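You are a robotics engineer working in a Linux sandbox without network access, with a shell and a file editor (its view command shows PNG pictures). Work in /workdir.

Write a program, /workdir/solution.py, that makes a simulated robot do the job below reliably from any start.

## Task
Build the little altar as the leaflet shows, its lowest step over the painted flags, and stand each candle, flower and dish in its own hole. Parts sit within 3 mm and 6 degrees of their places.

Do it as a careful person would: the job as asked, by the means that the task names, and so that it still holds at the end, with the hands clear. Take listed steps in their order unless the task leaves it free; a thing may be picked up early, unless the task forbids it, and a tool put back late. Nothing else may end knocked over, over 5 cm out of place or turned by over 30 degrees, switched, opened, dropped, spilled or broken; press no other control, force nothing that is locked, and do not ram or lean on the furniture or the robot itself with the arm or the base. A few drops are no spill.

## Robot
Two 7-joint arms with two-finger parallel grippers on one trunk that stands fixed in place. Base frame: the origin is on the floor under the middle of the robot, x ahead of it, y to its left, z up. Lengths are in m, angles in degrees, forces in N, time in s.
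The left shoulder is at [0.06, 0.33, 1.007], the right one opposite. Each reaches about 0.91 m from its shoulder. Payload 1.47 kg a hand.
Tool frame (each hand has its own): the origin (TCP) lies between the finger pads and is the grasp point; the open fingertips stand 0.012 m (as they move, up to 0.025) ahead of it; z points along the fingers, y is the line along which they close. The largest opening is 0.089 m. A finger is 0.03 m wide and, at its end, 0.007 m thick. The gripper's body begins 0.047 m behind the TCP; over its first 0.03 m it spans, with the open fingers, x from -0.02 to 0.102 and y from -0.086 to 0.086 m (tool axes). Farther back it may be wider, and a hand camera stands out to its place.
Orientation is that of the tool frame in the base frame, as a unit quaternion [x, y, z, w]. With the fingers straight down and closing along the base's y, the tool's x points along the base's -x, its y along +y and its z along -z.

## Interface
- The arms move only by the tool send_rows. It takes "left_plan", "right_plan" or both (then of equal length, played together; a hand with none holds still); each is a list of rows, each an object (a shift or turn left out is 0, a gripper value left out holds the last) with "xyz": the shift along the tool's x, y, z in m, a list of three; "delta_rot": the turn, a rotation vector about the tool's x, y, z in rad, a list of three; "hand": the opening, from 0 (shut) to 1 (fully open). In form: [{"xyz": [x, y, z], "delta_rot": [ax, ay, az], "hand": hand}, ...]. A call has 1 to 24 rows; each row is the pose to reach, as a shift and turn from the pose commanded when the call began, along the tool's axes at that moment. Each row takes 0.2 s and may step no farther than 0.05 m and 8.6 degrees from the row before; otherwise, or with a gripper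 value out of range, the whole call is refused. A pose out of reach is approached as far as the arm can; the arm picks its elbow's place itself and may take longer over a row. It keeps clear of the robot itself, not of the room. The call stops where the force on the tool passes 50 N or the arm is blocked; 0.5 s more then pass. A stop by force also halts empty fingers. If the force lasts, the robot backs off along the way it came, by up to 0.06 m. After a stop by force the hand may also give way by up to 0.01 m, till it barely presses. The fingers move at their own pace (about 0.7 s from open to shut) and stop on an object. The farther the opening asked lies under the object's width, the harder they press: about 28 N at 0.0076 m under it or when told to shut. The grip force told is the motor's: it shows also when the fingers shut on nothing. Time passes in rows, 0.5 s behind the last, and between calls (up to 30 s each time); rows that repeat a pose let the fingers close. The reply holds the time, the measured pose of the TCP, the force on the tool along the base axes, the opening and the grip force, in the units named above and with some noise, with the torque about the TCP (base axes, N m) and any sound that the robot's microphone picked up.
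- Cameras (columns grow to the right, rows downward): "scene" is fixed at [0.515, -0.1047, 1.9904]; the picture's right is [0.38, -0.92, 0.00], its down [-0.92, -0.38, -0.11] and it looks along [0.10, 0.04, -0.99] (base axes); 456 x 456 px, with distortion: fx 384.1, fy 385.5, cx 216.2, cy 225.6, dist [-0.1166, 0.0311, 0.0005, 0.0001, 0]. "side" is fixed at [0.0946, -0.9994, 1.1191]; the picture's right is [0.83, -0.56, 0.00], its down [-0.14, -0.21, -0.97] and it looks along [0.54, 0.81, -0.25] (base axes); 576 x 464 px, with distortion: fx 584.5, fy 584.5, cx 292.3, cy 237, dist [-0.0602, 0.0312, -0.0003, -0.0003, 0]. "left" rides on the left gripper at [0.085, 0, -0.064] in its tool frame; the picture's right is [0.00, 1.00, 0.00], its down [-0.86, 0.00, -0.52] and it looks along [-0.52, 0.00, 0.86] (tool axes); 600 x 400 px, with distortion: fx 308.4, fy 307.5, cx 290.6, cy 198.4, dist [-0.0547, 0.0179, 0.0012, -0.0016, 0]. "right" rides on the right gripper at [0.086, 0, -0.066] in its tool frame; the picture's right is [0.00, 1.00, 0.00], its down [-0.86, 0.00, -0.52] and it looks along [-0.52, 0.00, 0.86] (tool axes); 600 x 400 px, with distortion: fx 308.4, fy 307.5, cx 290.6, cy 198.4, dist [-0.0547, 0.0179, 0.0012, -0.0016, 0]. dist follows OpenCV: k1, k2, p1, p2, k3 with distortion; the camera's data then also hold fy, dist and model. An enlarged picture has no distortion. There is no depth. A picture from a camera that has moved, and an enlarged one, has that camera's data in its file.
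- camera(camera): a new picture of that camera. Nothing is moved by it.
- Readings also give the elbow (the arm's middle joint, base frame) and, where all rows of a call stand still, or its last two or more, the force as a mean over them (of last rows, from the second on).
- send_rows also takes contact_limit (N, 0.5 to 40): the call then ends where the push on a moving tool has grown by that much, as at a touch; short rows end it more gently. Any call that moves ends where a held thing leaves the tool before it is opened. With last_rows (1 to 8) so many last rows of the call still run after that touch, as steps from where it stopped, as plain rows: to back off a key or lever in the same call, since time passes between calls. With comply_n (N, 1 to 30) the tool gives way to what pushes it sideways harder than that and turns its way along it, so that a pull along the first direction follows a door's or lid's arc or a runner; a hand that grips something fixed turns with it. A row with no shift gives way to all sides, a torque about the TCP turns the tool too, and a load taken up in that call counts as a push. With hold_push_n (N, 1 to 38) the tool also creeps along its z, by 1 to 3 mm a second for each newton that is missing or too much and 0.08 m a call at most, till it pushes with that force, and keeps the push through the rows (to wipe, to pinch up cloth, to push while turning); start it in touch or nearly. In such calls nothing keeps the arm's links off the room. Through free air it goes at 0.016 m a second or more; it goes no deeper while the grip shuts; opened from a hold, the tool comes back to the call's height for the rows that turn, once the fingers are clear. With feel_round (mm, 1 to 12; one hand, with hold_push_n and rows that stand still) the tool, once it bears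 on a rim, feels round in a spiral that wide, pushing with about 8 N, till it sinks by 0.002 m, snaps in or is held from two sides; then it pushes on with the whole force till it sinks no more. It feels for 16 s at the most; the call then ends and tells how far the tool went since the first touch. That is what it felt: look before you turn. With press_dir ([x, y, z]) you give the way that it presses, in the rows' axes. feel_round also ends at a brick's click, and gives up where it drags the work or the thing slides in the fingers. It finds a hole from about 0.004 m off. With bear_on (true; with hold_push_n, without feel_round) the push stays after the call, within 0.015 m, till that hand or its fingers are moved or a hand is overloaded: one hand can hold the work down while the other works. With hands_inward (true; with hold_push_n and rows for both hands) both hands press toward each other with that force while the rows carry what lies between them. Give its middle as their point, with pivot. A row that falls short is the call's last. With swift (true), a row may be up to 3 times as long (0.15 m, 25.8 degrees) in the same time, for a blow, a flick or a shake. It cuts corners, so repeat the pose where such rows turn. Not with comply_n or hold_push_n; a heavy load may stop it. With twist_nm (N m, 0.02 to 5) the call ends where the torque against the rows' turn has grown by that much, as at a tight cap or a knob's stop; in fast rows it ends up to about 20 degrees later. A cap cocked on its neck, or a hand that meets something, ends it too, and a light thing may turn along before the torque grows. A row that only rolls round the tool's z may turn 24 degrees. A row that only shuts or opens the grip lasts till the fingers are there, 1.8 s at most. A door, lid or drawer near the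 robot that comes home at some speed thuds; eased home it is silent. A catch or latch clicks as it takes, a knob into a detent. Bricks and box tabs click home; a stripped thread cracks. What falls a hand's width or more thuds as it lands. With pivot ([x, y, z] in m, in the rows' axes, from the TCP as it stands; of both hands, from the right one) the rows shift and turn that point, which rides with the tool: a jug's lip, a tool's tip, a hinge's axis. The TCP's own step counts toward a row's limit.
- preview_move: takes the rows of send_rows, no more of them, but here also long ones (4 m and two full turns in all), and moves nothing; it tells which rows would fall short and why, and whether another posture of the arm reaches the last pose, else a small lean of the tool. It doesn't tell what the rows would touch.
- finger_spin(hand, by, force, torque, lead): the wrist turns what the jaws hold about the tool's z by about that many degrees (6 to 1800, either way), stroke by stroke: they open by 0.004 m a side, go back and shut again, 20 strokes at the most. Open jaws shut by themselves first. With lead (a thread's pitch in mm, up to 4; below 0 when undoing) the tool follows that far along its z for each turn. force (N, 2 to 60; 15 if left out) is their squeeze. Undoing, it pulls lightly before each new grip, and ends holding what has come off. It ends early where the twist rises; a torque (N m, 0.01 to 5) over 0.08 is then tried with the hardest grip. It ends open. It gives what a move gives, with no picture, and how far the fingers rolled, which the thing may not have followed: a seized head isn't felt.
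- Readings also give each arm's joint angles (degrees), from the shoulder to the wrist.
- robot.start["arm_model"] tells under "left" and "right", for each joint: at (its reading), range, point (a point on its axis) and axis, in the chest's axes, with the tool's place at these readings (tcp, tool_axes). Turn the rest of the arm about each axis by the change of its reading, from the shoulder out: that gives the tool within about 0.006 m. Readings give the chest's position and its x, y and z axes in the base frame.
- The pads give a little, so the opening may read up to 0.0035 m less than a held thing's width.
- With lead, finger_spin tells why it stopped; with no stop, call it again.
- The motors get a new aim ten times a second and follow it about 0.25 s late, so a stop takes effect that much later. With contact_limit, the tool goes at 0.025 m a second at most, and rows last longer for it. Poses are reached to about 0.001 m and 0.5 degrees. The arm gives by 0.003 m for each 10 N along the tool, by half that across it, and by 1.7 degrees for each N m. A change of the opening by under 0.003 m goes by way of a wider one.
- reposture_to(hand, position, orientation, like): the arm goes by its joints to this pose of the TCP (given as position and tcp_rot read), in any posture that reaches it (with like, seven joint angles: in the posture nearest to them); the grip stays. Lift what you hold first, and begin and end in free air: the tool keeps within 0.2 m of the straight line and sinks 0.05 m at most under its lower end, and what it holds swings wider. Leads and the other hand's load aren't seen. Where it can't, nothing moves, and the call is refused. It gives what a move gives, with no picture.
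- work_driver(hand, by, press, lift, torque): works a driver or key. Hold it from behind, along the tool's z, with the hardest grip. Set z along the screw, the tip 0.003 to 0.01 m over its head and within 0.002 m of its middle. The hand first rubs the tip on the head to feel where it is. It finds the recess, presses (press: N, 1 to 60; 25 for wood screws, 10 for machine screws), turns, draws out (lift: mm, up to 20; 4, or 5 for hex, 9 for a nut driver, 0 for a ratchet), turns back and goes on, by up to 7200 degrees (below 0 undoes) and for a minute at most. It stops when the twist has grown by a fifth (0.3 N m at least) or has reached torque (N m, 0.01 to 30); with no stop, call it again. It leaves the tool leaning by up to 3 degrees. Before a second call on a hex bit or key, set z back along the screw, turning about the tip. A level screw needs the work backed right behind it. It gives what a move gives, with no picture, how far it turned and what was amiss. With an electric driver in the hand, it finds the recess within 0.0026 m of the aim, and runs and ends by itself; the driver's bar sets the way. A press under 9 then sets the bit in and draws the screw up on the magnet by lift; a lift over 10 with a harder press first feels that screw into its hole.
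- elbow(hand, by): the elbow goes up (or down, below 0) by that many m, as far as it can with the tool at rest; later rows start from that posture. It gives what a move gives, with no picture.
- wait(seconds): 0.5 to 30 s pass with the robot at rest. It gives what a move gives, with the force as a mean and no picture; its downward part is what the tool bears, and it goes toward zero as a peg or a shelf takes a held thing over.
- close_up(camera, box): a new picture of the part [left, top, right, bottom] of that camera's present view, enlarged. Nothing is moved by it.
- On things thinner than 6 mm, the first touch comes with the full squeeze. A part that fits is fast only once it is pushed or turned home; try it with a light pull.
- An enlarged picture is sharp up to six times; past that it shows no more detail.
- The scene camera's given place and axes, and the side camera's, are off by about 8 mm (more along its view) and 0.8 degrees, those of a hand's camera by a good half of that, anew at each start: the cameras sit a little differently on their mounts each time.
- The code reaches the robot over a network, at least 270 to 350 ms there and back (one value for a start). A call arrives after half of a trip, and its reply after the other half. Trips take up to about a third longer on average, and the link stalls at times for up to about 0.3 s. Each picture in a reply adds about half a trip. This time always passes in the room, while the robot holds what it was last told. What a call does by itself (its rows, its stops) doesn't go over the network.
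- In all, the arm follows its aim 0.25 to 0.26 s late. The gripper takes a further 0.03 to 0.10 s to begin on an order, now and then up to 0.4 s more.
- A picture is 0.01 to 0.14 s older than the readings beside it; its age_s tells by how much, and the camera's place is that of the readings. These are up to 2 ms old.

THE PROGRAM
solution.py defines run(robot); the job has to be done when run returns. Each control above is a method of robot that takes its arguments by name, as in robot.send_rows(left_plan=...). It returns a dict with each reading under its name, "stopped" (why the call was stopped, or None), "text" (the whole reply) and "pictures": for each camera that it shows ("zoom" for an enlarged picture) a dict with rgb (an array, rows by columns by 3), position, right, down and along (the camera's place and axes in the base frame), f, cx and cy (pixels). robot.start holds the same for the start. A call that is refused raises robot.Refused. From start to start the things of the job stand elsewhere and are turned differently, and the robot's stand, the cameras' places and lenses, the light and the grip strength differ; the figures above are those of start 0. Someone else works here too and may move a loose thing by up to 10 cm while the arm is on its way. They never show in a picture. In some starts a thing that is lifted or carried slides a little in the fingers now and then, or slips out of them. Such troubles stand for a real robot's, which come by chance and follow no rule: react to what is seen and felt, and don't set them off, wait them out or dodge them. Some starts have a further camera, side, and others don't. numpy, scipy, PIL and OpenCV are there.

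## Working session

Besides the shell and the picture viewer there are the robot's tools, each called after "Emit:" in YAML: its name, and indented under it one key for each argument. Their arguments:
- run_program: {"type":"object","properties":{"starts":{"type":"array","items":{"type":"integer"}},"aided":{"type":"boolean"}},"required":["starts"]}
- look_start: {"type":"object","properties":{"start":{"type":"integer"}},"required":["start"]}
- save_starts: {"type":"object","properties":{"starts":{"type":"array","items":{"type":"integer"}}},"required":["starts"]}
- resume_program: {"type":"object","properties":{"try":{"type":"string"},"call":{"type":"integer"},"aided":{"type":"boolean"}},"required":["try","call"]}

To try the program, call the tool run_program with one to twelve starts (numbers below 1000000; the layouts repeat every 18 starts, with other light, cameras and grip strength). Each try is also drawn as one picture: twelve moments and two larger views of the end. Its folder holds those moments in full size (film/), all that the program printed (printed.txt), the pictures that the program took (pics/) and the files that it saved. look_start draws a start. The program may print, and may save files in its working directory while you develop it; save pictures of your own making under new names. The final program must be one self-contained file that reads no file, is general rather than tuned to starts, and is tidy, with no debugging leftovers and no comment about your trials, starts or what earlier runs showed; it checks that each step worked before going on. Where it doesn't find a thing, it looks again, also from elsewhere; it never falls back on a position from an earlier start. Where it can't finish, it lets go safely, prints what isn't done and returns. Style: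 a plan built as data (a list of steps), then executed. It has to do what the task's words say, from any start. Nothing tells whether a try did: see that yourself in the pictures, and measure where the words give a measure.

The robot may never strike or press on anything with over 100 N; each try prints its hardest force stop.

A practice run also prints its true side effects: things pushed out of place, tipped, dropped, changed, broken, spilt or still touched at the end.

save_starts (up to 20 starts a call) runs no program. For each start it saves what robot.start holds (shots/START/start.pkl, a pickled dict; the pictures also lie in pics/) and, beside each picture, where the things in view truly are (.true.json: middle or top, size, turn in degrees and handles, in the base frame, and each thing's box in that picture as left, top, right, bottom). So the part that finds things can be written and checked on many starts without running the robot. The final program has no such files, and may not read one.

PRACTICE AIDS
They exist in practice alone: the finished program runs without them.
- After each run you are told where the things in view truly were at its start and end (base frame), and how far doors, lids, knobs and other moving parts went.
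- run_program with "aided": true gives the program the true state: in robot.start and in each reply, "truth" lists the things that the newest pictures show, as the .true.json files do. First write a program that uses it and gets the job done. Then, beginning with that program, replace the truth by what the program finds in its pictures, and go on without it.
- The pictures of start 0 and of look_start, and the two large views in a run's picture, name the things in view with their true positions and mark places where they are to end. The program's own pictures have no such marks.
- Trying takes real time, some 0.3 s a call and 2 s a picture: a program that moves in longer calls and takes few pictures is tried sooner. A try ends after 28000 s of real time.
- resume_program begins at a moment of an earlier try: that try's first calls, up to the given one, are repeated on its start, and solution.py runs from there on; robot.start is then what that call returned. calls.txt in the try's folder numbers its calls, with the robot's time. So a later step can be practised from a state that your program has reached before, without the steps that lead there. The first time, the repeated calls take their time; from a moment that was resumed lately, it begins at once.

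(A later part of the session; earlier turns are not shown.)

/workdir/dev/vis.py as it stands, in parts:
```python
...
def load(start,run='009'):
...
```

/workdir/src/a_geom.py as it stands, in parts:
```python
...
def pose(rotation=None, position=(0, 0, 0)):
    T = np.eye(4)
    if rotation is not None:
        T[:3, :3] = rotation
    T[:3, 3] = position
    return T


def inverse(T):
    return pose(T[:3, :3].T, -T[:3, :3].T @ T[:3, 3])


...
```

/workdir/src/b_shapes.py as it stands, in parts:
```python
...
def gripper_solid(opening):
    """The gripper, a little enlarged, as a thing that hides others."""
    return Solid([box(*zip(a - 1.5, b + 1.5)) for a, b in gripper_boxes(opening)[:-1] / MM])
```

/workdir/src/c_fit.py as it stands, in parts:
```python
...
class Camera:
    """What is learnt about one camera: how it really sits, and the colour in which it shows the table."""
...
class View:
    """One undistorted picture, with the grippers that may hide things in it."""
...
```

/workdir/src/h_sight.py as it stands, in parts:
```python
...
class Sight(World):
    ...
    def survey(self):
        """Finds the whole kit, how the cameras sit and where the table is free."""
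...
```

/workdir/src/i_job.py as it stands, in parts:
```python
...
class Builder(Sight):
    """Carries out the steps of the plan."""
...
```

View /workdir/v/a.png

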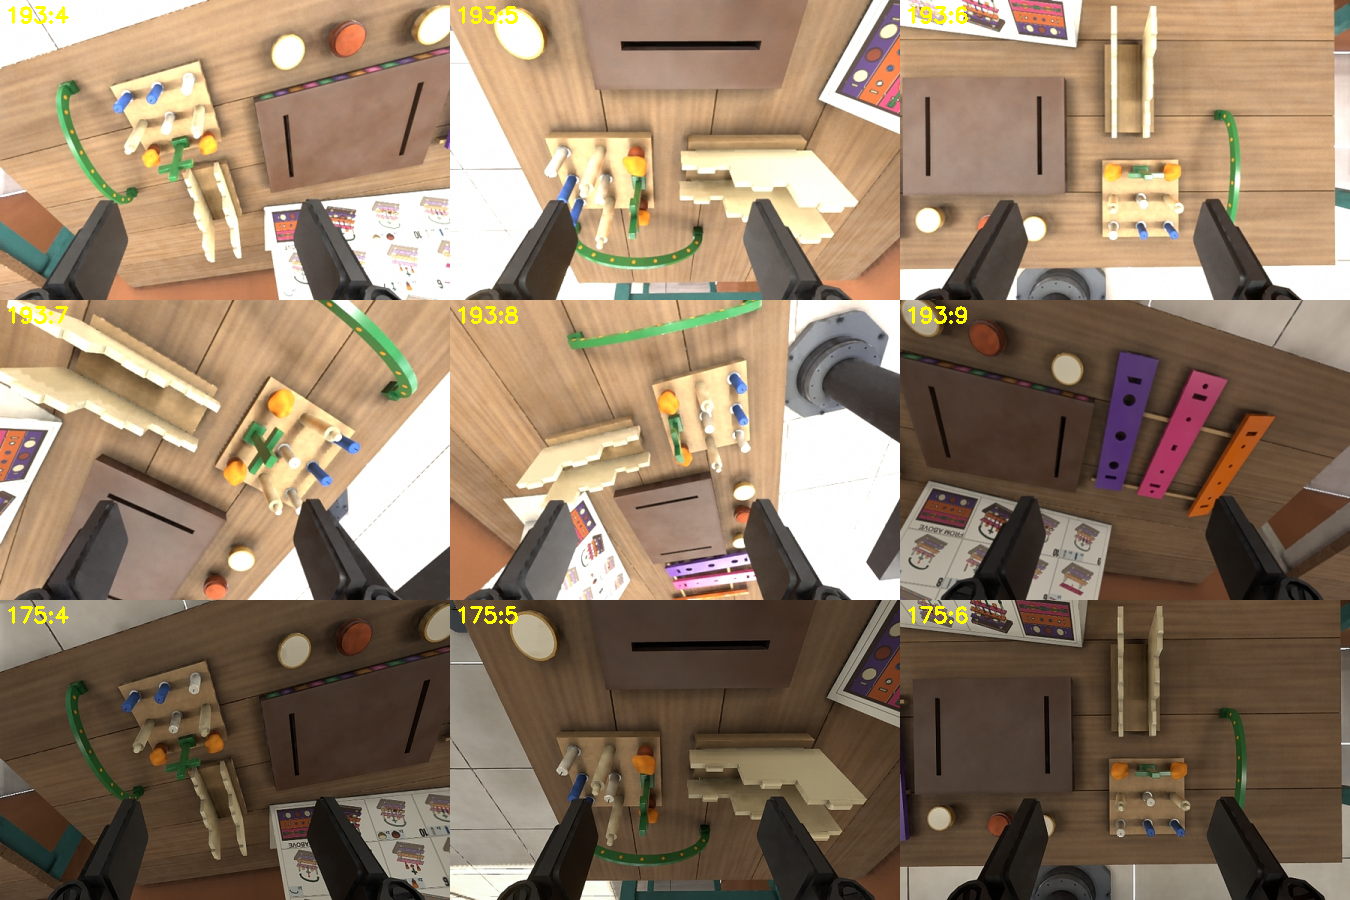

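```bash
cd /workdir && cat src/c_fit.py
```

```text
# ---------------------------------------------------------------- measuring in pictures

@dataclass(eq=False)
class Part:
    colour: str
    kind: str
    pose: np.ndarray = None
    sunk: bool = True          # its peg or tongue is hidden in a hole
    shaded: bool = False       # it is held, and its colour dimmed by the hand
    strayed: bool = False      # it has been lost and found again
    support: float = 0.0       # how well the pictures bore out its last fit, 0 to 1

    def __str__(self):
        return self.kind if self.colour in self.kind else f"{self.colour} {self.kind}"

    @property
    def shape(self):
        return SHAPES[self.kind]

    @property
    def fallen(self):
        return tilt(self.pose) > 30

    @property
    def on_edge(self):
        """Whether it is a side that has come to stand on one of its edges."""
        return self.kind == "side" and self.strayed and abs(self.pose[2, 1]) < 0.5

    @property
    def middle(self):
        return apply(self.pose, self.shape.middle)

    @property
    def cloud(self):
        return apply(self.pose, self.shape.cloud)

    @property
    def skin(self):
        return apply(self.pose, self.shape.skin)


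@dataclass(eq=False)
class Camera:
    """What is learnt about one camera: how it really sits, and the colour in which it shows the table."""
    doubt: np.ndarray = field(default_factory=lambda: np.r_[[8 * MM] * 3, [0.8 * DEG] * 3])
    mount: np.ndarray = field(default_factory=pose)
    table_colour: np.ndarray = None


class View:
    """One undistorted picture, with the grippers that may hide things in it."""

    def __init__(self, picture, camera, blockers=()):
        self.rgb = np.asarray(picture["rgb"], np.float32)
        self.size = np.array(self.rgb.shape[1::-1])
        self.f = picture["f"]
        self.centre = np.array([picture["cx"], picture["cy"]])
        axes = np.array([picture["right"], picture["down"], picture["along"]]).T
        self.given = pose(Rotation.from_matrix(axes).as_matrix(), picture["position"])
        self.camera, self.blockers = camera, list(blockers)
        self.maps = {}

    @property
    def pose(self):
        return self.given @ self.camera.mount

    def project(self, points):
        local = apply(inverse(self.pose), points)
        depth = np.maximum(local[..., 2], 1e-3)
        return local[..., :2] / depth[..., None] * self.f + self.centre, depth

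    def slacken(self, shift, degrees):
        """Lets this view alone shift a little in a fit, so that only what it shows side by side counts."""
        self.given = self.pose
        self.camera = Camera(np.r_[[shift * MM] * 3, [degrees * DEG] * 3], table_colour=self.camera.table_colour)
        return self.camera

    def at_height(self, pixels, z):
        T = self.pose
        rays = np.c_[(pixels - self.centre) / self.f, np.ones(len(pixels))] @ T[:3, :3].T
        return T[:3, 3] + rays * ((z - T[2, 3]) / np.minimum(rays[:, 2], -1e-3))[:, None]

    def contains(self, pixels, border=4):
        return ((pixels > border) & (pixels < self.size - 1 - border)).all(-1)

    def hidden(self, points, parts, grippers=True):
        eye = self.pose[:3, 3]
        rays, length = unit(points - eye), np.linalg.norm(points - eye, axis=1)
        hit = np.full(len(points), np.inf)
        for solid, T in self.blockers * grippers + [(p.shape, p.pose) for p in parts]:
            hit = np.minimum(hit, solid.first_hit(apply(inverse(T), eye), rays @ T[:3, :3]))
        return hit < length - 1.5 * MM


def sample(image, pixels):
    """An image's values at an array of pixel places."""
    grid = pixels.reshape(len(pixels), -1, 2).astype(np.float32)
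    values = cv2.remap(image, grid, None, cv2.INTER_LINEAR, borderMode=cv2.BORDER_REPLICATE)
    return values.reshape(pixels.shape[:-1] + image.shape[2:])


class Contour:
    """The edge points of a part that a view should show, with their normals pointing off the part."""

    def __init__(self, view, part, others=(), whole=False):
        shape, T = part.shape, part.pose
        sight = unit(apply(inverse(T), view.pose[:3, 3]) - shape.points)
        first, second = (shape.first * sight).sum(1), (shape.second * sight).sum(1)
        outline = np.where(shape.rim, first > 0.2, first * second < 0)
        crease = shape.sharp & ~shape.rim & (first > 0.15) & (second > 0.15)
        pick = np.flatnonzero((outline | crease) & ((shape.points[:, 2] > -1e-4) | (not part.sunk)))
        across = np.cross(shape.tangents[pick], sight[pick])
        length = shape.lengths[pick] * np.linalg.norm(across, axis=1)
        outward = shape.second[pick] + ~shape.rim[pick, None] * shape.first[pick]
        across = unit(across * np.sign((across * outward).sum(1))[:, None]) @ T[:3, :3].T
        points = apply(T, shape.points[pick])
        pixels, depth = view.project(points)
        seen = (view.contains(pixels) | whole) & (depth > 0.02)
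        seen[seen] = ~view.hidden(points[seen] + 0.4 * MM * across[seen], [part, *others], not whole)
        self.view, self.part, pick = view, part, pick[seen]
        self.local, self.outline, self.painted = shape.points[pick], outline[pick], shape.painted[pick]
        self.unsure = 0.5 * (part.shaded | ~self.painted)
        self.length, self.pixels, self.scale = length[seen], pixels[seen], view.f / depth[seen]
        self.slack = np.where(shape.lumpy[pick], 2.5 * MM, 0)
        tangent = unit(view.project(points[seen] + 1e-4 * shape.tangents[pick] @ T[:3, :3].T)[0] - self.pixels)
        self.normals = tangent[:, ::-1] * [1, -1]
        off = view.project(points[seen] + 1e-4 * across[seen])[0] - self.pixels
        self.normals *= np.sign((self.normals * off).sum(1))[:, None]

    def scan(self, reach):
        """Lists the picture's edges across each point: how far off they lie (px) and how much they count."""
        count = int(np.clip((reach + self.slack.max()) * np.median(self.scale), 3, 70)) + 3
        steps = np.arange(-count, count + 1.0)
        line = self.pixels[:, None] + steps[:, None] * self.normals[:, None]
        side = self.normals[:, None, ::-1] * [1, -1]
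        colours = np.mean([sample(self.view.rgb, line + k * side) for k in (-1.5, 0, 1.5)], axis=0)
        slope = np.linalg.norm(colours[:, 2:] - colours[:, :-2], axis=2)
        before, peak, after = slope[:, :-2], slope[:, 1:-1], slope[:, 2:]
        fine = 0.5 * (before - after) / np.minimum(before - 2 * peak + after, -1e-3)
        contrast = peak / (np.linalg.norm(colours[:, 2:-2], axis=2) + 30)
        strength = np.where((peak >= before) & (peak > after), contrast ** 2 / (contrast ** 2 + 0.1 ** 2), 0)
        like = likeness(colours, self.part.colour, self.view.camera) * self.painted[:, None]
        inside, outside = np.maximum(like[:, :-4], self.unsure[:, None]), like[:, 4:]
        strength *= np.where(self.outline[:, None], (0.15 + 0.85 * inside) * (1 - 0.72 * outside), 0.4 * inside + 0.05)
        self.offsets = steps[2:-2] + np.clip(fine, -0.5, 0.5)
        self.strength = strength * self.view.contains(line[:, 2:-2], 1)

    def offset(self):
        """How far each point has moved along its normal since the scan, in px."""
        return ((self.view.project(apply(self.part.pose, self.local))[0] - self.pixels) * self.normals).sum(1)

    def match(self, width):
        """The gap (px) from each point to its likeliest edge within about width (m), and its weight."""
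        gaps = self.offsets - self.offset()[:, None]
        score = self.strength * np.exp(-0.5 * (gaps / np.maximum((width + self.slack) * self.scale, 0.8)[:, None]) ** 2)
        best = np.arange(len(score)), score.argmax(1)
        return gaps[best], score[best]

    def pin(self, part):
        """Keeps just the edges that match now, as what this view says about that part."""
        gap, score = self.match(0.5 * MM)
        self.offsets, self.strength, self.part = (gap + self.offset())[:, None], score[:, None], part

    def pull(self):
        """The points in the base frame, and how their offsets change as they move there."""
        T, points = self.view.pose, apply(self.part.pose, self.local)
        lean = -((self.pixels - self.view.centre) / self.view.f * self.normals).sum(1)
        return points, np.c_[self.normals, lean] @ T[:3, :3].T * self.scale[:, None]


def doubt(shift, degrees, axes=None):
    """The covariance of a pose from its spreads in mm and degrees, along the given axes."""
    spread = np.diag(np.r_[np.broadcast_to(shift, 3) * MM, np.broadcast_to(degrees, 3) * DEG] ** 2)
    axes = np.kron(np.eye(2), np.eye(3) if axes is None else axes)
    return axes @ spread @ axes.T


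class Body:
    """Parts that move as one in a fit, and how far they may be from where they are thought to be.

    Riders move along, but their edges aren't used.
    """

    def __init__(self, parts, covariance, riders=()):
        self.parts, self.covariance = list(parts), covariance
        self.riders = [part for part in riders if part not in self.parts]
        self.prior, self.weight = self.pose.copy(), np.linalg.inv(covariance)

    @property
    def pose(self):
        return self.parts[0].pose

    def move(self, step):
        rotation, origin = turn(step[3:]), self.pose[:3, 3]
        change = pose(rotation, origin + step[:3] - rotation @ origin)
        for part in self.parts + self.riders:
            part.pose = change @ part.pose


def contours(views, parts, scene, reach):
    found = [Contour(view, part, [p for p in scene if p is not part]) for view in views for part in parts
             if view.contains(view.project(part.cloud)[0]).any()]
    found = [c for c in found if len(c.pixels) > 3]
    for contour in found:
        contour.scan(reach)
    return found


def solve(found, bodies, cameras, widths):
    """Moves the bodies, and the cameras' mounts, till the contours lie on the edges that they scanned."""
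    size = 6 * (len(bodies) + len(cameras))
    slot = {part: i for i, body in enumerate(bodies) for part in body.parts}
    slot.update({camera: len(bodies) + i for i, camera in enumerate(cameras)})
    spans = np.arange(size).reshape(-1, 6)
    for width in widths:
        normal, right = np.zeros((size, size)), np.zeros(size)
        for body, span in zip(bodies, spans):
            normal[np.ix_(span, span)], right[span] = body.weight, body.weight @ difference(body.prior, body.pose)
        for camera in cameras:
            span = spans[slot[camera]]
            normal[span, span], right[span] = camera.doubt ** -2, difference(pose(), camera.mount) / camera.doubt ** 2
        for c in found:
            gap, score = c.match(width)
            points, pull = c.pull()
            rows = np.c_[pull, np.cross(points - bodies[slot[c.part]].pose[:3, 3], pull)]
            span = spans[slot[c.part]]
            if c.view.camera in cameras:
                eye, axes = c.view.pose[:3, 3], c.view.given[:3, :3]
                rows = np.c_[rows, -pull @ axes, -np.cross(points - eye, pull) @ axes]
                span = np.r_[span, spans[slot[c.view.camera]]]
            noise = (0.5 * min(width, 2 * MM) + c.slack) * c.scale
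            weight = score * c.length / (6 * MM) / (0.3 ** 2 + noise ** 2)
            normal[np.ix_(span, span)] += (rows.T * weight) @ rows
            right[span] += (rows.T * weight) @ gap
        covariance = np.linalg.inv(normal)
        step = covariance @ right
        for body, span in zip(bodies, spans):
            body.move(step[span])
            body.covariance = covariance[np.ix_(span, span)]
        for camera in cameras:
            camera.mount = moved(camera.mount, step[spans[slot[camera]]])


def fit(views, bodies, scene, reach, cameras=()):
    """Lays the bodies' edges on those in the views, from at most about reach away."""
    parts = [part for body in bodies for part in body.parts]
    for widths in (np.geomspace(reach / 2, 0.6 * MM, 7), np.geomspace(1.0 * MM, 0.3 * MM, 5)):
        found = contours(views, parts, scene, 2.5 * widths[0])
        solve(found, bodies, cameras, widths)
    for part in parts:
        part.support = support([c for c in found if c.part is part])
    return found


def support(found, width=0.5 * MM):
    """The share of the outline in view that lies on fitting edges."""
    shown = sum((c.length * c.outline * np.minimum(c.match(width)[1] / 0.4, 1)).sum() for c in found)
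    return shown / (sum((c.length * c.outline).sum() for c in found) + 10 * MM)


def evidence(found):
    """The length (mm) of model edge that lies on fitting edges, less that which doesn't."""
    total = 0.0
    for c in found:
        hit = np.minimum(c.match(0.5 * MM)[1] / 0.4, 1)
        total += c.length @ np.where(c.outline, hit - np.where(c.painted, 0.55, 0.3), 0.5 * hit - 0.15)
    return total / MM
```

```bash
cd /workdir && cat src/g_world.py && cat dev/env.py && cat dev/ed.py && cat build.sh && nproc && ls runs | wc -l
```

```text
# ---------------------------------------------------------------- the hands among the things

TABLE_HEIGHT = 0.74        # a first guess; the survey measures it
WORKSPACE = np.array([0.73, 0.0, TABLE_HEIGHT])
HOME = {hand: pose(tool_axes(0, 10), (0.42, 0.42 * SIGN[hand], 1.05)) for hand in HANDS}

# How far a part goes into or onto what carries it, and what that is.
DEPTH = {kind: (8 if "step" in kind else {"side": 18, "bowl": 6, "pot": 6}.get(kind, 12)) * MM for kind in SHAPES}
CARRIER = {"side": "base", "purple step": "side", "orange step": "side", "pink step": "side",
           "cross": "pink step", "marigold": "pink step", "post": "pink step", "arch": "post",
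           "candle": "orange step", "bowl": "purple step", "pot": "purple step"}


@dataclass(frozen=True)
class Slot:
    """A place on the altar: mm from the table under the base's middle; the painted flags are toward -x."""
    colour: str
    kind: str
    place: tuple

    def __str__(self):
        return f"{Part(self.colour, self.kind)} at {self.place}"


def patch(point, radius):
    """The corners of a level square round a point."""
    return point + np.c_[rectangle(radius, radius), np.zeros(4)]


class World:
    """Where the parts and the hands are, and moves and pictures that take account of them."""

    def __init__(self, robot):
        self.arms = Arms(robot)
        self.cameras = {"left": Camera(), "right": Camera(), "scene": Camera(2 * Camera().doubt)}
        self.lenses = {name: View(robot.start["pictures"][name], self.cameras[name]) for name in self.cameras}
        self.eyes = {hand: inverse(self.arms.tool(hand)) @ self.lenses[hand].given for hand in HANDS}
        self.table = self.base = None
        self.parts, self.lost, self.mounted = [], [], {}
        self.held = None       # the transfer of the part that is in a hand
        self.setbacks, self.dice = 0, np.random.default_rng(0)

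    @property
    def altar(self):
        return [self.base, *self.mounted.values()]

    @property
    def loose(self):
        return [part for part in self.parts if part not in self.altar]

    def seat(self, slot):
        return self.base.pose @ pose(None, np.array(slot.place) * MM)

    def others(self, *parts):
        return [part for part in self.parts if part not in parts]

    def obstacles(self, *but):
        return Obstacles(self.table, self.others(*but) + self.lost)

    def busy(self, hand):
        return self.held is not None and self.held.hand == hand

    def whim(self):
        """A bit of chance in a choice of viewpoints, so that a step that is tried again sees things anew."""
        return 0.25 * min(self.setbacks, 2) * self.dice.normal()

    def lose(self, part):
        self.parts.remove(part)
        self.lost.append(part)

    def follow(self):
        """Brings the held part along with its hand, and notices when it has slipped out."""
        held = self.held
        if held:
            held.part.pose = self.arms.tool(held.hand) @ held.in_hand
            if self.arms.opening(held.hand) < held.grasp.width - 5 * MM:
                self.held = None
                self.lose(held.part)
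                self.arms.grip(held.hand, held.grasp.wide)
                raise Trouble(f"the {held.part} slipped out of the fingers")

    def lens(self, name):
        """A camera's whole view as it is now, without a picture."""
        lens = self.lenses[name]
        if name in HANDS:
            lens.given = self.arms.tool(name) @ self.eyes[name]
        return lens

    def shoot(self, names, points=None, margin=0.015):
        """Lets the arms come to rest and takes these cameras' pictures, enlarged to hold the points and a margin."""
        self.arms.call("wait", seconds=0.5)
        self.follow()
        blockers = [(gripper_solid(self.arms.opening(hand)), self.arms.tool(hand)) for hand in HANDS]
        views = []
        for name in names:
            lens = self.lens(name)
            low, high = np.zeros(2), lens.size - 1.0
            if points is not None:
                pixels, depth = lens.project(points)
                spare = (margin * lens.f / depth)[:, None]
                low, high = np.clip((pixels - spare).min(0), low, high), np.clip((pixels + spare).max(0), low, high)
            half = np.clip(((high - low) / lens.size).max(), 1 / 5, 0.99) * lens.size / 2
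            middle = np.clip((low + high) / 2, half, lens.size - half)
            reply = self.arms.call("close_up", camera=name, box=np.r_[middle - half, middle + half].tolist())
            views.append(View(reply["pictures"]["zoom"], self.cameras[name], blockers))
        return views

    def vantages(self, hand, point, leans, distances):
        """The tool poses within reach that have a point in the middle of the hand's picture, with their strain."""
        eye, found = self.eyes[hand], []
        for yaw, lean, distance in itertools.product(range(-180, 180, 15), leans, distances):
            axes = tool_axes(yaw, lean)
            T = pose(axes, point - axes @ (eye[:3, 3] + distance * eye[:3, 2]))
            found.append((Posture(hand, T).strain, T))
        return [(strain, T) for strain, T in found if strain < 6]

    def way(self, hand, goal, opening, start=None):
        """A route for a hand and its load, and how near it comes to the other arm."""
        start = self.arms.aims[hand] if start is None else start
        part = self.held.part if self.busy(hand) else None
        load = part and apply(self.held.in_hand, part.shape.cloud)
        way = self.obstacles(part).route(hand, start, goal, opening, load) if self.table else [start, goal, goal]
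        other = arm_balls(OTHER[hand], self.arms.tool(OTHER[hand]))
        poses = [T for A, B in zip([start] + way, way) for T in between(hand, A, B, 0.04, 15)]
        return way, min(arms_apart(arm_balls(hand, T), other) for T in poses)

    def travel(self, hand, goal, opening=None):
        """Goes up, over and down to a pose; the way down ends at a touch."""
        homeward = goal is HOME[hand]
        if self.arms.twisted(hand) and not homeward and not self.busy(hand):
            self.go_home(hand)
        way, apart = self.way(hand, goal, max(self.arms.opening(hand), opening or 0))
        if apart < 10 * MM and not homeward and not self.busy(OTHER[hand]):
            self.go_home(OTHER[hand])
        self.move(hand, way[:1], 0.015)
        self.move(hand, way[1:-1], 0.03 if self.busy(hand) else 0.045, opening=opening)
        if way[-2][2, 3] > goal[2, 3] + 2 * MM:
            self.move(hand, [goal], 5 * MM, contact_limit=7)

    def move(self, hand, way, shift, degrees=7.0, **options):
        """Moves through some poses; a stop short of the last is a trouble."""
        error = difference(way[0], self.arms.aims[hand])
        if len(way) > 1 or np.linalg.norm(error[:3]) > 1 * MM or np.linalg.norm(error[3:]) > 0.5 * DEG:
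            stopped = self.arms.move(hand, way, shift, degrees, **options)
            self.follow()
            if stopped and np.linalg.norm(difference(way[-1], self.arms.tool(hand))[:3]) > 3 * MM:
                raise Trouble(f"the {hand} hand was stopped: {stopped}")

    def go_home(self, hand):
        self.travel(hand, HOME[hand])
        if self.arms.twisted(hand, 12):
            self.arms.reposture(hand, HOME[hand])

    def look_round(self, hand, point, count, radius=None):
        """Pictures of a place from straight above and from as many different sides as the hand can reach."""
        choice = [(strain, T) for strain, T in self.vantages(hand, point, (-5, 10, 31, 42), (0.30, 0.35, 0.40))
                  if T[2, 3] > point[2] + 0.17]
        if self.table:
            obstacles, other = self.obstacles(), arm_balls(OTHER[hand], self.arms.tool(OTHER[hand]))
            choice = [(strain + 3 * self.whim(), T) for strain, T in choice
                      if min(obstacles.gaps(T, FULL_OPENING).min(), arms_apart(arm_balls(hand, T), other)) > 25 * MM]
        chosen = []
        while choice and len(chosen) < count:
            def merit(strain, T):
                sight = T[:3, :3] @ self.eyes[hand][:3, 2]
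                if not chosen:
                    return 5 * T[2, 3] - 10 * sight[2] - 0.3 * strain
                apart = [np.linalg.norm(difference(T, B)[3:]) / 3
                         + np.linalg.norm(sight - B[:3, :3] @ self.eyes[hand][:3, 2]) for B in chosen]
                return min(apart) - 0.1 * strain
            chosen.append(max(choice, key=lambda option: merit(*option))[1])
        views = {}
        for index in np.argsort([Posture(hand, T).joints[6] for T in chosen]):
            self.travel(hand, chosen[index], FULL_OPENING)
            views[index] = self.shoot([hand], None if radius is None else patch(point, radius))[0]
        return [views[index] for index in sorted(views)]

    def watch(self, hand, point, probes):
        """Brings the other hand's camera to where it sees the probes from the side; names the cameras that see them."""
        watcher, tool = OTHER[hand], self.arms.tool(hand)
        own = unit((point - (tool @ self.eyes[hand])[:3, 3])[:2])
        solids = [(p.shape, p.pose) for p in self.parts] + [(gripper_solid(self.arms.opening(hand)), tool)]
        balls, obstacles, options = arm_balls(hand, tool), self.obstacles(), []
        for strain, T in self.vantages(watcher, point, (-32, -22, -12, 0), (0.25, 0.30, 0.36, 0.43)):
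            eye = (T @ self.eyes[watcher])[:3, 3]
            sight, distance = unit(point - eye), np.linalg.norm(point - eye)
            if arms_apart(arm_balls(watcher, T), balls) > 25 * MM and obstacles.gaps(T, FULL_OPENING).min() > 20 * MM:
                rays, length = unit(probes - eye), np.linalg.norm(probes - eye, axis=1)
                hit = np.min([solid.first_hit(apply(inverse(P), eye), rays @ P[:3, :3]) for solid, P in solids], axis=0)
                aside = sight[0] * own[1] - sight[1] * own[0]
                cost = 3 * (hit < length - 12 * MM).mean() - 2 * aside ** 2 + 3 * distance + 0.15 * strain
                options.append((cost + self.whim(), T))
        for _, T in sorted(options, key=lambda option: option[0])[:12]:
            direct = not self.arms.twisted(watcher) and self.way(watcher, T, FULL_OPENING)[1] > 12 * MM
            if direct or self.way(watcher, T, FULL_OPENING, HOME[watcher])[1] > 12 * MM:
                if not direct:
                    self.go_home(watcher)
                self.travel(watcher, T, FULL_OPENING)
                return hand, watcher
        return (hand,)
import glob
exec(open('dev/replay.py').read().split("def replay(")[0])
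exec(compile(''.join(open(f).read() for f in sorted(glob.glob('src/[a-z]_*.py')))+open('dev/hooks.py').read(),'all','exec')); exec(open('dev/vis.py').read()); DEV['echo']=True
def kept(d):
    out=[]
    for tag,call,vs,ps in pickle.load(open(d+'/kept.pkl','rb')):
        out.append((tag,call,[View(v['pic'],Camera(mount=v['mount'],table_colour=v['colour']),[(gripper_solid(w),T) for w,(_,T) in zip(v['w'],v['grippers'])]) for v in vs],[Part(*p) for p in ps]))
    return out
def world(d,call):
    s=pickle.load(open(f'{d}/state_{call}.pkl','rb'))
    B=Builder(Replay(d)); B.table=Table.__new__(Table); B.table.__dict__.update(s['table'])
    B.parts=[Part(*p) for p in s['parts']]; B.lost=[Part(*p) for p in s['lost']]; B.base=B.parts[s['base']]
    B.mounted={Slot(*k):B.parts[i] for k,i in s['mounted']}; B.arms.aims=s['aims']; return B
def sub(f,old,new):
    p='/workdir/src/'+f; s=open(p).read()
    assert s.count(old)==1,(f,s.count(old),old[:60])
    open(p,'w').write(s.replace(old,new))
def cut(f,a,b,new):
    p='/workdir/src/'+f; s=open(p).read(); i=s.index(a); j=s.index(b,i+1) if b else len(s)
    open(p,'w').write(s[:i]+new+s[j:])
#!/bin/bash
# ./build.sh dev|final
cd /workdir
if [ "$1" = final ]; then cat src/[a-z]_*.py | grep -v '# DEV$' > solution.py
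else cat src/[a-z]_*.py dev/hooks.py > solution.py; fi
python3 -m py_compile solution.py && wc -l solution.py
2
220
```

```bash
cd /workdir && cat > /tmp/expo.py <<'EOF'
import cv2,glob,os,numpy as np
R=[]
for d in sorted(glob.glob('runs/*_start*')):
    F=sorted(glob.glob(d+'/pics/*_zoom.png'),key=lambda f:int(os.path.basename(f).split('_')[0]))
    if len(F)<14 or not os.path.exists(d+'/pics/000_right.png'): continue
    o=[]
    for i in (1,5,10):
        im=cv2.imread(F[i])[...,::-1].reshape(-1,3).astype(float)
        m=(im[:,0]>1.15*im[:,1])&(im[:,0]<1.5*im[:,1])&(im[:,2]<0.9*im[:,1])&(im[:,2]>.55*im[:,1])
        o.append(np.median(im[m,1]) if m.any() else 0); 
    R.append((d[5:],*o))
A=np.array([r[1:] for r in R])
print(len(A)); print(np.percentile(A,[0,2,10,25,50,75,90,98,100],axis=0).round())
for k in (1,2):
    print([(r[0],round(r[k+1])) for r in sorted(R,key=lambda r:-r[k+1])[:12]])
    print([(r[0],round(r[k+1])) for r in sorted(R,key=lambda r:r[k+1])[:6]])
EOF
python3 /tmp/expo.py; ls shots | wc -l
```

```text
118
[[ 45.  43.  54.]
 [ 51.  52.  55.]
 [ 58.  59.  59.]
 [ 61.  63.  64.]
 [ 65.  67.  68.]
 [ 69.  71.  71.]
 [ 73.  75.  74.]
 [ 78.  81.  81.]
 [ 91. 154.  98.]]
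[('030_start193', 154), ('027_start256', 84), ('028_start267', 81), ('020_start137', 80), ('028_start275', 77), ('030_start190', 77), ('030_start192', 77), ('021_start150', 76), ('023_start150', 76), ('030_start187', 76), ('020_start135', 75), ('020_start136', 75)]
[('020_start134', 43), ('029_start173', 48), ('028_start265', 51), ('026_start248', 53), ('030_start186', 55), ('026_start243', 56)]
[('028_start267', 98), ('030_start192', 83), ('029_start180', 82), ('028_start274', 80), ('030_start182', 79), ('020_start135', 78), ('024_start164', 78), ('027_start260', 77), ('023_start156', 76), ('027_start263', 76), ('027_start255', 75), ('023_start154', 74)]
[('021_start70004', 54), ('025_start237', 55), ('025_start242', 55), ('021_start70006', 56), ('023_start70006', 56), ('029_start179', 56)]
18
```

Emit:
save_starts:
  starts: [193,300,301,302,303,304,305,306,307,308,309,310,311,312,313,314,315,316,317,318]

```text
shots/193: start.pkl, pics/000_scene.true.json, pics/000_right.true.json, pics/000_left.true.json, pics/000_side.true.json
shots/300: start.pkl, pics/000_scene.true.json, pics/000_right.true.json, pics/000_left.true.json, pics/000_side.true.json
shots/301: start.pkl, pics/000_scene.true.json, pics/000_right.true.json, pics/000_left.true.json, pics/000_side.true.json
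shots/302: start.pkl, pics/000_scene.true.json, pics/000_right.true.json, pics/000_left.true.json, pics/000_side.true.json
shots/303: start.pkl, pics/000_scene.true.json, pics/000_right.true.json, pics/000_left.true.json, pics/000_side.true.json
shots/304: start.pkl, pics/000_scene.true.json, pics/000_right.true.json, pics/000_left.true.json, pics/000_side.true.json
shots/305: start.pkl, pics/000_scene.true.json, pics/000_right.true.json, pics/000_left.true.json, pics/000_side.true.json
shots/306: start.pkl, pics/000_scene.true.json, pics/000_right.true.json, pics/000_left.true.json, pics/000_side.true.json
shots/307: start.pkl, pics/000_scene.true.json, pics/000_right.true.json, pics/000_left.true.json, pics/000_side.true.json
shots/308: start.pkl, pics/000_scene.true.json, pics/000_right.true.json, pics/000_left.true.json, pics/000_side.true.json
shots/309: start.pkl, pics/000_scene.true.json, pics/000_right.true.json, pics/000_left.true.json, pics/000_side.true.json
shots/310: start.pkl, pics/000_scene.true.json, pics/000_right.true.json, pics/000_left.true.json, pics/000_side.true.json
shots/311: start.pkl, pics/000_scene.true.json, pics/000_right.true.json, pics/000_left.true.json, pics/000_side.true.json
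shots/312: start.pkl, pics/000_scene.true.json, pics/000_right.true.json, pics/000_left.true.json, pics/000_side.true.json
shots/313: start.pkl, pics/000_scene.true.json, pics/000_right.true.json, pics/000_left.true.json, pics/000_side.true.json
shots/314: start.pkl, pics/000_scene.true.json, pics/000_right.true.json, pics/000_left.true.json, pics/000_side.true.json
shots/315: start.pkl, pics/000_scene.true.json, pics/000_right.true.json, pics/000_left.true.json, pics/000_side.true.json
shots/316: start.pkl, pics/000_scene.true.json, pics/000_right.true.json, pics/000_left.true.json, pics/000_side.true.json
shots/317: start.pkl, pics/000_scene.true.json, pics/000_right.true.json, pics/000_left.true.json, pics/000_side.true.json
shots/318: start.pkl, pics/000_scene.true.json, pics/000_right.true.json, pics/000_left.true.json, pics/000_side.true.json
```

```bash
cd /workdir && ls shots/193 shots/193/pics && python3 - <<'EOF'
import cv2,glob,os,numpy as np,json
F=sorted(glob.glob('runs/030_start193/pics/*_zoom.png'),key=lambda f:int(os.path.basename(f).split('_')[0]))
print([int(np.median(cv2.imread(f)[...,1])) for f in F[::3]])
EOF
```

```text
shots/193:
pics
start.pkl

shots/193/pics:
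000_left.json
000_left.png
000_left.true.json
000_right.json
000_right.png
000_right.true.json
000_scene.json
000_scene.png
000_scene.true.json
000_side.json
000_side.png
000_side.true.json
[73, 160, 155, 73, 69, 145, 62, 157, 167, 75, 166, 158, 77, 161, 67, 72, 164, 72, 164, 142, 70, 80, 153, 64, 150, 162, 79, 164, 193, 73, 134, 69, 73, 172, 72, 179, 159, 69, 70, 134, 144, 65, 141, 146, 126, 131, 159, 130, 92, 63, 46, 76, 124, 66, 69, 138, 141, 165, 149, 64, 149, 147, 59, 63, 75, 70, 151, 162, 75, 81, 82, 74, 171, 75, 69, 74, 73, 174, 166, 71, 76, 79, 69, 165, 164, 78, 76, 72, 74, 173, 76, 72, 78, 73, 145, 185, 79, 70, 159, 168, 79, 153, 78, 73, 149, 76, 146, 179, 76, 78, 150, 76, 171, 163, 75, 73]
```

```bash
cd /workdir && python3 - <<'EOF'
import cv2,glob,os,numpy as np,json
rows=[]
for s,d in ((193,'shots/193'),(175,'runs/029_start175'),(134,'runs/020_start134'),(267,'runs/028_start267')):
    r=[]
    for c in ('right','left','scene'):
        im=cv2.imread(f'{d}/pics/000_{c}.png'); print(s,c,im.shape,im.mean((0,1)).round(),np.percentile(im[...,1],[5,50,95,99]))
        im=cv2.resize(im,(390,260)); cv2.putText(im,f'{s} {c}',(5,22),0,.7,(0,255,255),2); r.append(im)
    rows.append(np.hstack(r))
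cv2.imwrite('v/a.png',np.vstack(rows))
EOF
```

```text
193 right (400, 600, 3) [176. 191. 207.] [ 76. 194. 255. 255.]
193 left (400, 600, 3) [ 87.  98. 115.] [ 27.  84. 177. 183.]
193 scene (456, 456, 3) [ 84.  96. 112.] [ 47.  73. 179. 202.]
175 right (400, 600, 3) [ 91. 106. 118.] [ 33.  93. 177. 185.]
175 left (400, 600, 3) [ 83.  96. 117.] [ 28.  80. 186. 197.]
175 scene (456, 456, 3) [77. 89. 99.] [ 38.  66. 166. 192.]
134 right (400, 600, 3) [54. 59. 66.] [ 15.  48. 110. 115.]
134 left (400, 600, 3) [ 81.  91. 110.] [ 28.  77. 175. 184.]
134 scene (456, 456, 3) [ 82.  95. 112.] [ 33.  78. 186. 197.]
267 right (400, 600, 3) [ 94. 105. 125.] [ 34.  87. 195. 201.]
267 left (400, 600, 3) [133. 148. 175.] [ 52. 129. 255. 255.]
267 scene (456, 456, 3) [ 88. 101. 120.] [ 39.  76. 190. 213.]
```

View /workdir/v/a.png

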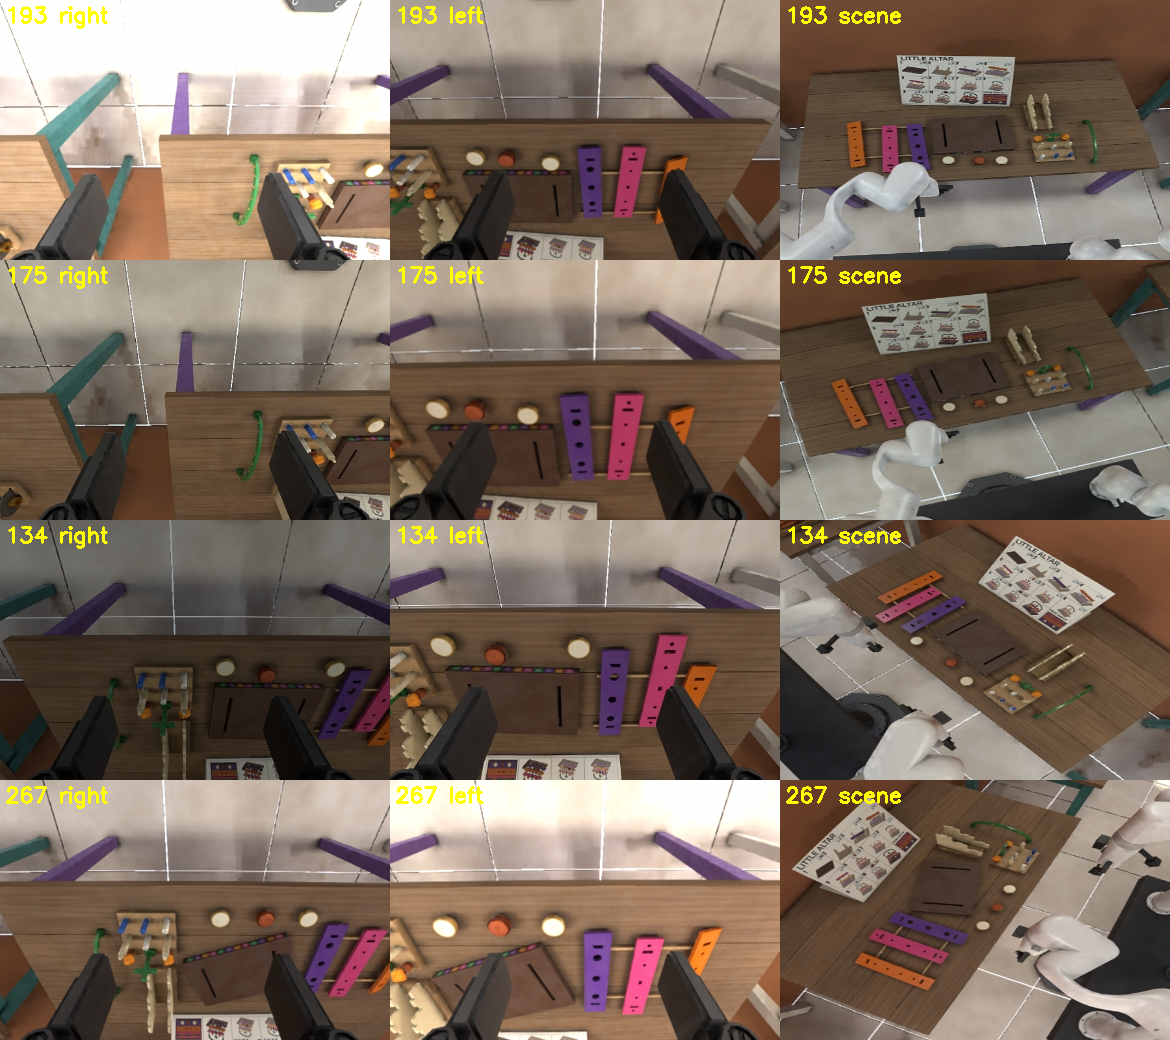

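```bash
cd /workdir && cat dev/vis.py | head -30; cat > dev/resurvey.py <<'EOF'
"""Offline survey from the pictures of any run (no calls.pkl needed)."""
exec(open('dev/env.py').read())
import json
def zooms(d): return sorted(glob.glob(d+'/pics/*_zoom.png'),key=lambda f:int(os.path.basename(f).split('_')[0]))
def pic(f,tone=None):
    p=json.load(open(f[:-4]+'.json')); p['rgb']=cv2.imread(f)[...,::-1].copy()
    if tone: p['rgb']=tone(p['rgb'])
    return p
EYE=pose(Rotation.from_matrix(np.array([[0,1,0],[-.86,0,-.52],[-.52,0,.86]]).T).as_matrix(),(0.0855,0,-0.065))
def view_of(f,cam,tone=None,hand=True,opening=0.089):
    v=View(pic(f,tone),cam)
    if hand: v.blockers=[(gripper_solid(opening),v.given@inverse(EYE))]
    return v
class Stub:
    def reposture(s,*a): pass
def offline(d,tones={}):
    B=Builder.__new__(Builder); B.arms=Stub()
    B.cameras={"left": Camera(), "right": Camera(), "scene": Camera(2 * Camera().doubt)}
    B.table=B.base=B.held=None; B.parts,B.lost,B.mounted=[],[],{}; B.setbacks=0
    Z=zooms(d); C=B.cameras
    above=[view_of(f,C['scene'],tones.get('scene'),False) for f in Z[:3]]
    rounds=[[view_of(f,C[h],tones.get(h)) for f in Z[a:a+5]] for h,a in (('right',3),('left',8))]
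    close=[v for vs in zip(*rounds) for v in vs]
    B.tour=lambda:(above,close); B.above,B.close=above,close
    return B
def report(B):
    print(' | '.join(f'{p} {p.support:.2f} ({p.pose[0,3]*1e3:.0f},{p.pose[1,3]*1e3:.0f})' for p in B.parts)); print('  LOST',[f'{p} {p.support:.2f} ({p.pose[0,3]*1e3:.0f},{p.pose[1,3]*1e3:.0f})' for p in B.lost])
EOF
cat > /tmp/t1.py <<'EOF'
exec(open('dev/resurvey.py').read())
note=lambda *a:None
for d in ('runs/030_start193','runs/029_start175'):
    B=offline(d); B.survey(); report(B); print({k:c.table_colour for k,c in B.cameras.items()})
    pickle.dump(([(p.colour,p.kind,p.pose,p.sunk) for p in B.parts],{k:(c.mount,c.table_colour) for k,c in B.cameras.items()}),open(d+'/surv.pkl','wb'))
EOF
time python3 /tmp/t1.py 2>&1 | tail -8
```

```text
import pickle, json, sys, time
sys.path.insert(0,'dev')
import numpy as np, cv2
from util import sheet
np.set_printoptions(precision=2, suppress=True, linewidth=170)
def undist(p):
    if 'dist' not in p: return p
    K=np.array([[p['f'],0,p['cx']],[0,p['fy'],p['cy']],[0,0,1]]); K2=K.copy(); K2[1,1]=p['f']
    m=cv2.initUndistortRectifyMap(K,np.array(p['dist']),None,K2,p['rgb'].shape[1::-1],cv2.CV_32FC1)
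    q=dict(p); q['rgb']=cv2.remap(p['rgb'],m[0],m[1],cv2.INTER_CUBIC,borderMode=cv2.BORDER_REPLICATE); del q['dist']; return q
def load(start,run='009'):
    L=pickle.load(open(f'runs/{run}_start{start}/log.pkl','rb'))
    cams={k:Camera() for k in ('left','right','scene','side')}
    V=[]
    for l in L:
        v=View(undist(l['pic']),cams[l['cam']],[(gripper_solid(l['w'][h]),l['T'][h]) for h in HANDS]); v.name=l['cam']; v.log=l; V.append(v)
    for k,c in cams.items():
        L=[]
        for v in V:
            if v.name!=k: continue
            G=np.stack(np.meshgrid(np.arange(.56,.92,.005),np.arange(-.6,.55,.005),[.74]),-1).reshape(-1,3)
            u=v.project(G)[0]; ok=v.contains(u); ok[ok]=~v.hidden(G[ok],[])
            if ok.any(): L.append(sample(v.rgb,u[ok]))
        if L: c.table_colour=commonest(np.vstack(L))
    return V,cams
def truth_parts(things):
    P=[]
    steps=sorted([t for t in things if t['name']=='altar step'],key=lambda t:t['centre'][1])
    for t in things:
        n=t['name']; c=np.array(t['centre']); R=about('z',t['yaw']+90); lo=t['foot_top_z'][0]
brown base 0.66 (763,-38) | purple step 0.88 (701,164) | pink step 0.89 (702,266) | orange step 0.90 (740,390) | wood side 0.49 (843,-330) | yellow marigold 0.55 (693,-370) | yellow marigold 0.49 (695,-270) | green arch 0.78 (677,-464) | green cross 0.50 (694,-320) | blue candle 0.72 (594,-318) | blue candle 0.68 (594,-368) | cream bowl 0.63 (608,60) | red pot 0.49 (595,-48) | white candle 0.48 (595,-268) | white candle 0.48 (644,-319)
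  LOST ['wood side 0.42 (844,-274)', 'cream bowl 0.37 (590,-126)', 'wood post 0.31 (643,-369)', 'wood post 0.31 (643,-369)']
{'left': array([91.89, 70.59, 51.47], dtype=float32), 'right': array([197.11, 158.66, 121.  ], dtype=float32), 'scene': array([87.38, 71.47, 54.83], dtype=float32)}
brown base 0.72 (758,-37) | purple step 0.89 (701,164) | pink step 0.92 (700,265) | orange step 0.92 (736,390) | wood side 0.91 (844,-272) | wood side 0.89 (844,-328) | yellow marigold 0.88 (694,-270) | yellow marigold 0.86 (694,-370) | green arch 0.85 (679,-465) | green cross 0.71 (694,-320) | blue candle 0.90 (594,-320) | blue candle 0.89 (594,-370) | cream bowl 0.74 (609,59) | cream bowl 0.78 (593,-128) | red pot 0.59 (598,-50) | wood post 0.69 (644,-370) | wood post 0.64 (644,-270) | white candle 0.75 (644,-320) | white candle 0.74 (594,-270)
  LOST []
{'left': array([94.73, 69.64, 49.36], dtype=float32), 'right': array([83.12, 63.76, 45.2 ], dtype=float32), 'scene': array([77.64, 62.22, 45.72], dtype=float32)}
real	1m28.777s
user	1m28.674s
sys	0m0.604s
```

```bash
cd /workdir && cat > /tmp/t2.py <<'EOF'
exec(open('dev/resurvey.py').read())
# tone curve: the same view in 175 and 193, quantile against quantile
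for k in (3,4,5,6):
    a=cv2.imread(zooms('runs/029_start175')[k])[...,::-1]; b=cv2.imread(zooms('runs/030_start193')[k])[...,::-1]
    q=[5,15,30,50,60,70,75,80,85,88,91,94,97]
    print(np.percentile(a[...,1],q).astype(int)); print(np.percentile(b[...,1],q).astype(int))
b=cv2.imread(zooms('runs/030_start193')[4]); print(np.bincount(b[...,2].ravel())[215:])
crops=[]
for d in ('runs/030_start193','runs/029_start175'):
    Z=zooms(d); crops.append(np.hstack([cv2.resize(cv2.imread(Z[4])[150:350,110:310],None,fx=3,fy=3,interpolation=cv2.INTER_CUBIC),cv2.resize(cv2.imread(Z[3])[60:260,120:320],None,fx=3,fy=3,interpolation=cv2.INTER_CUBIC)]))
cv2.imwrite('v/a.png',np.vstack(crops))
print(cv2.imread(zooms('runs/030_start193')[4])[225,170:215:2,::-1].T)
EOF
python3 /tmp/t2.py
```

```text
[ 22  40  48  59  64  69  71  78 102 131 146 152 157]
[ 75 113 131 160 171 182 188 207 252 254 255 255 255]
[ 26  45  56  65  71  79  98 128 141 145 154 161 174]
[ 74 117 140 159 172 187 204 252 254 255 255 255 255]
[ 22  45  60  67  70  73  75  77  87 108 134 149 163]
[ 65 117 139 156 162 168 172 176 201 239 253 255 255]
[ 14  35  50  57  61  66  72  88 110 122 129 140 150]
[ 54 101 137 155 164 175 193 229 253 254 255 255 255]
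[ 1559  1537  1474  1538  1446  1464  1512  1475  1524  1443  1439  1392  1362  1346  1312  1295  1318  1276  1298  1251  1143   983   888   785   739   675   658   566
   482   458   393   367   323   312   322   402   931  2316  5669 10040 38434]
[[255 255 255 255 255 255 255 254 255 254 255 255 255 252 236 248 196 157 145 132 137 150 191]
 [229 241 246 252 253 255 255 254 255 254 255 255 237 210 180 196 159 125 114 100 104 116 153]
 [168 178 181 187 191 212 234 238 242 230 217 204 180 154 122 141 117  92  83  68  71  81 111]]
```

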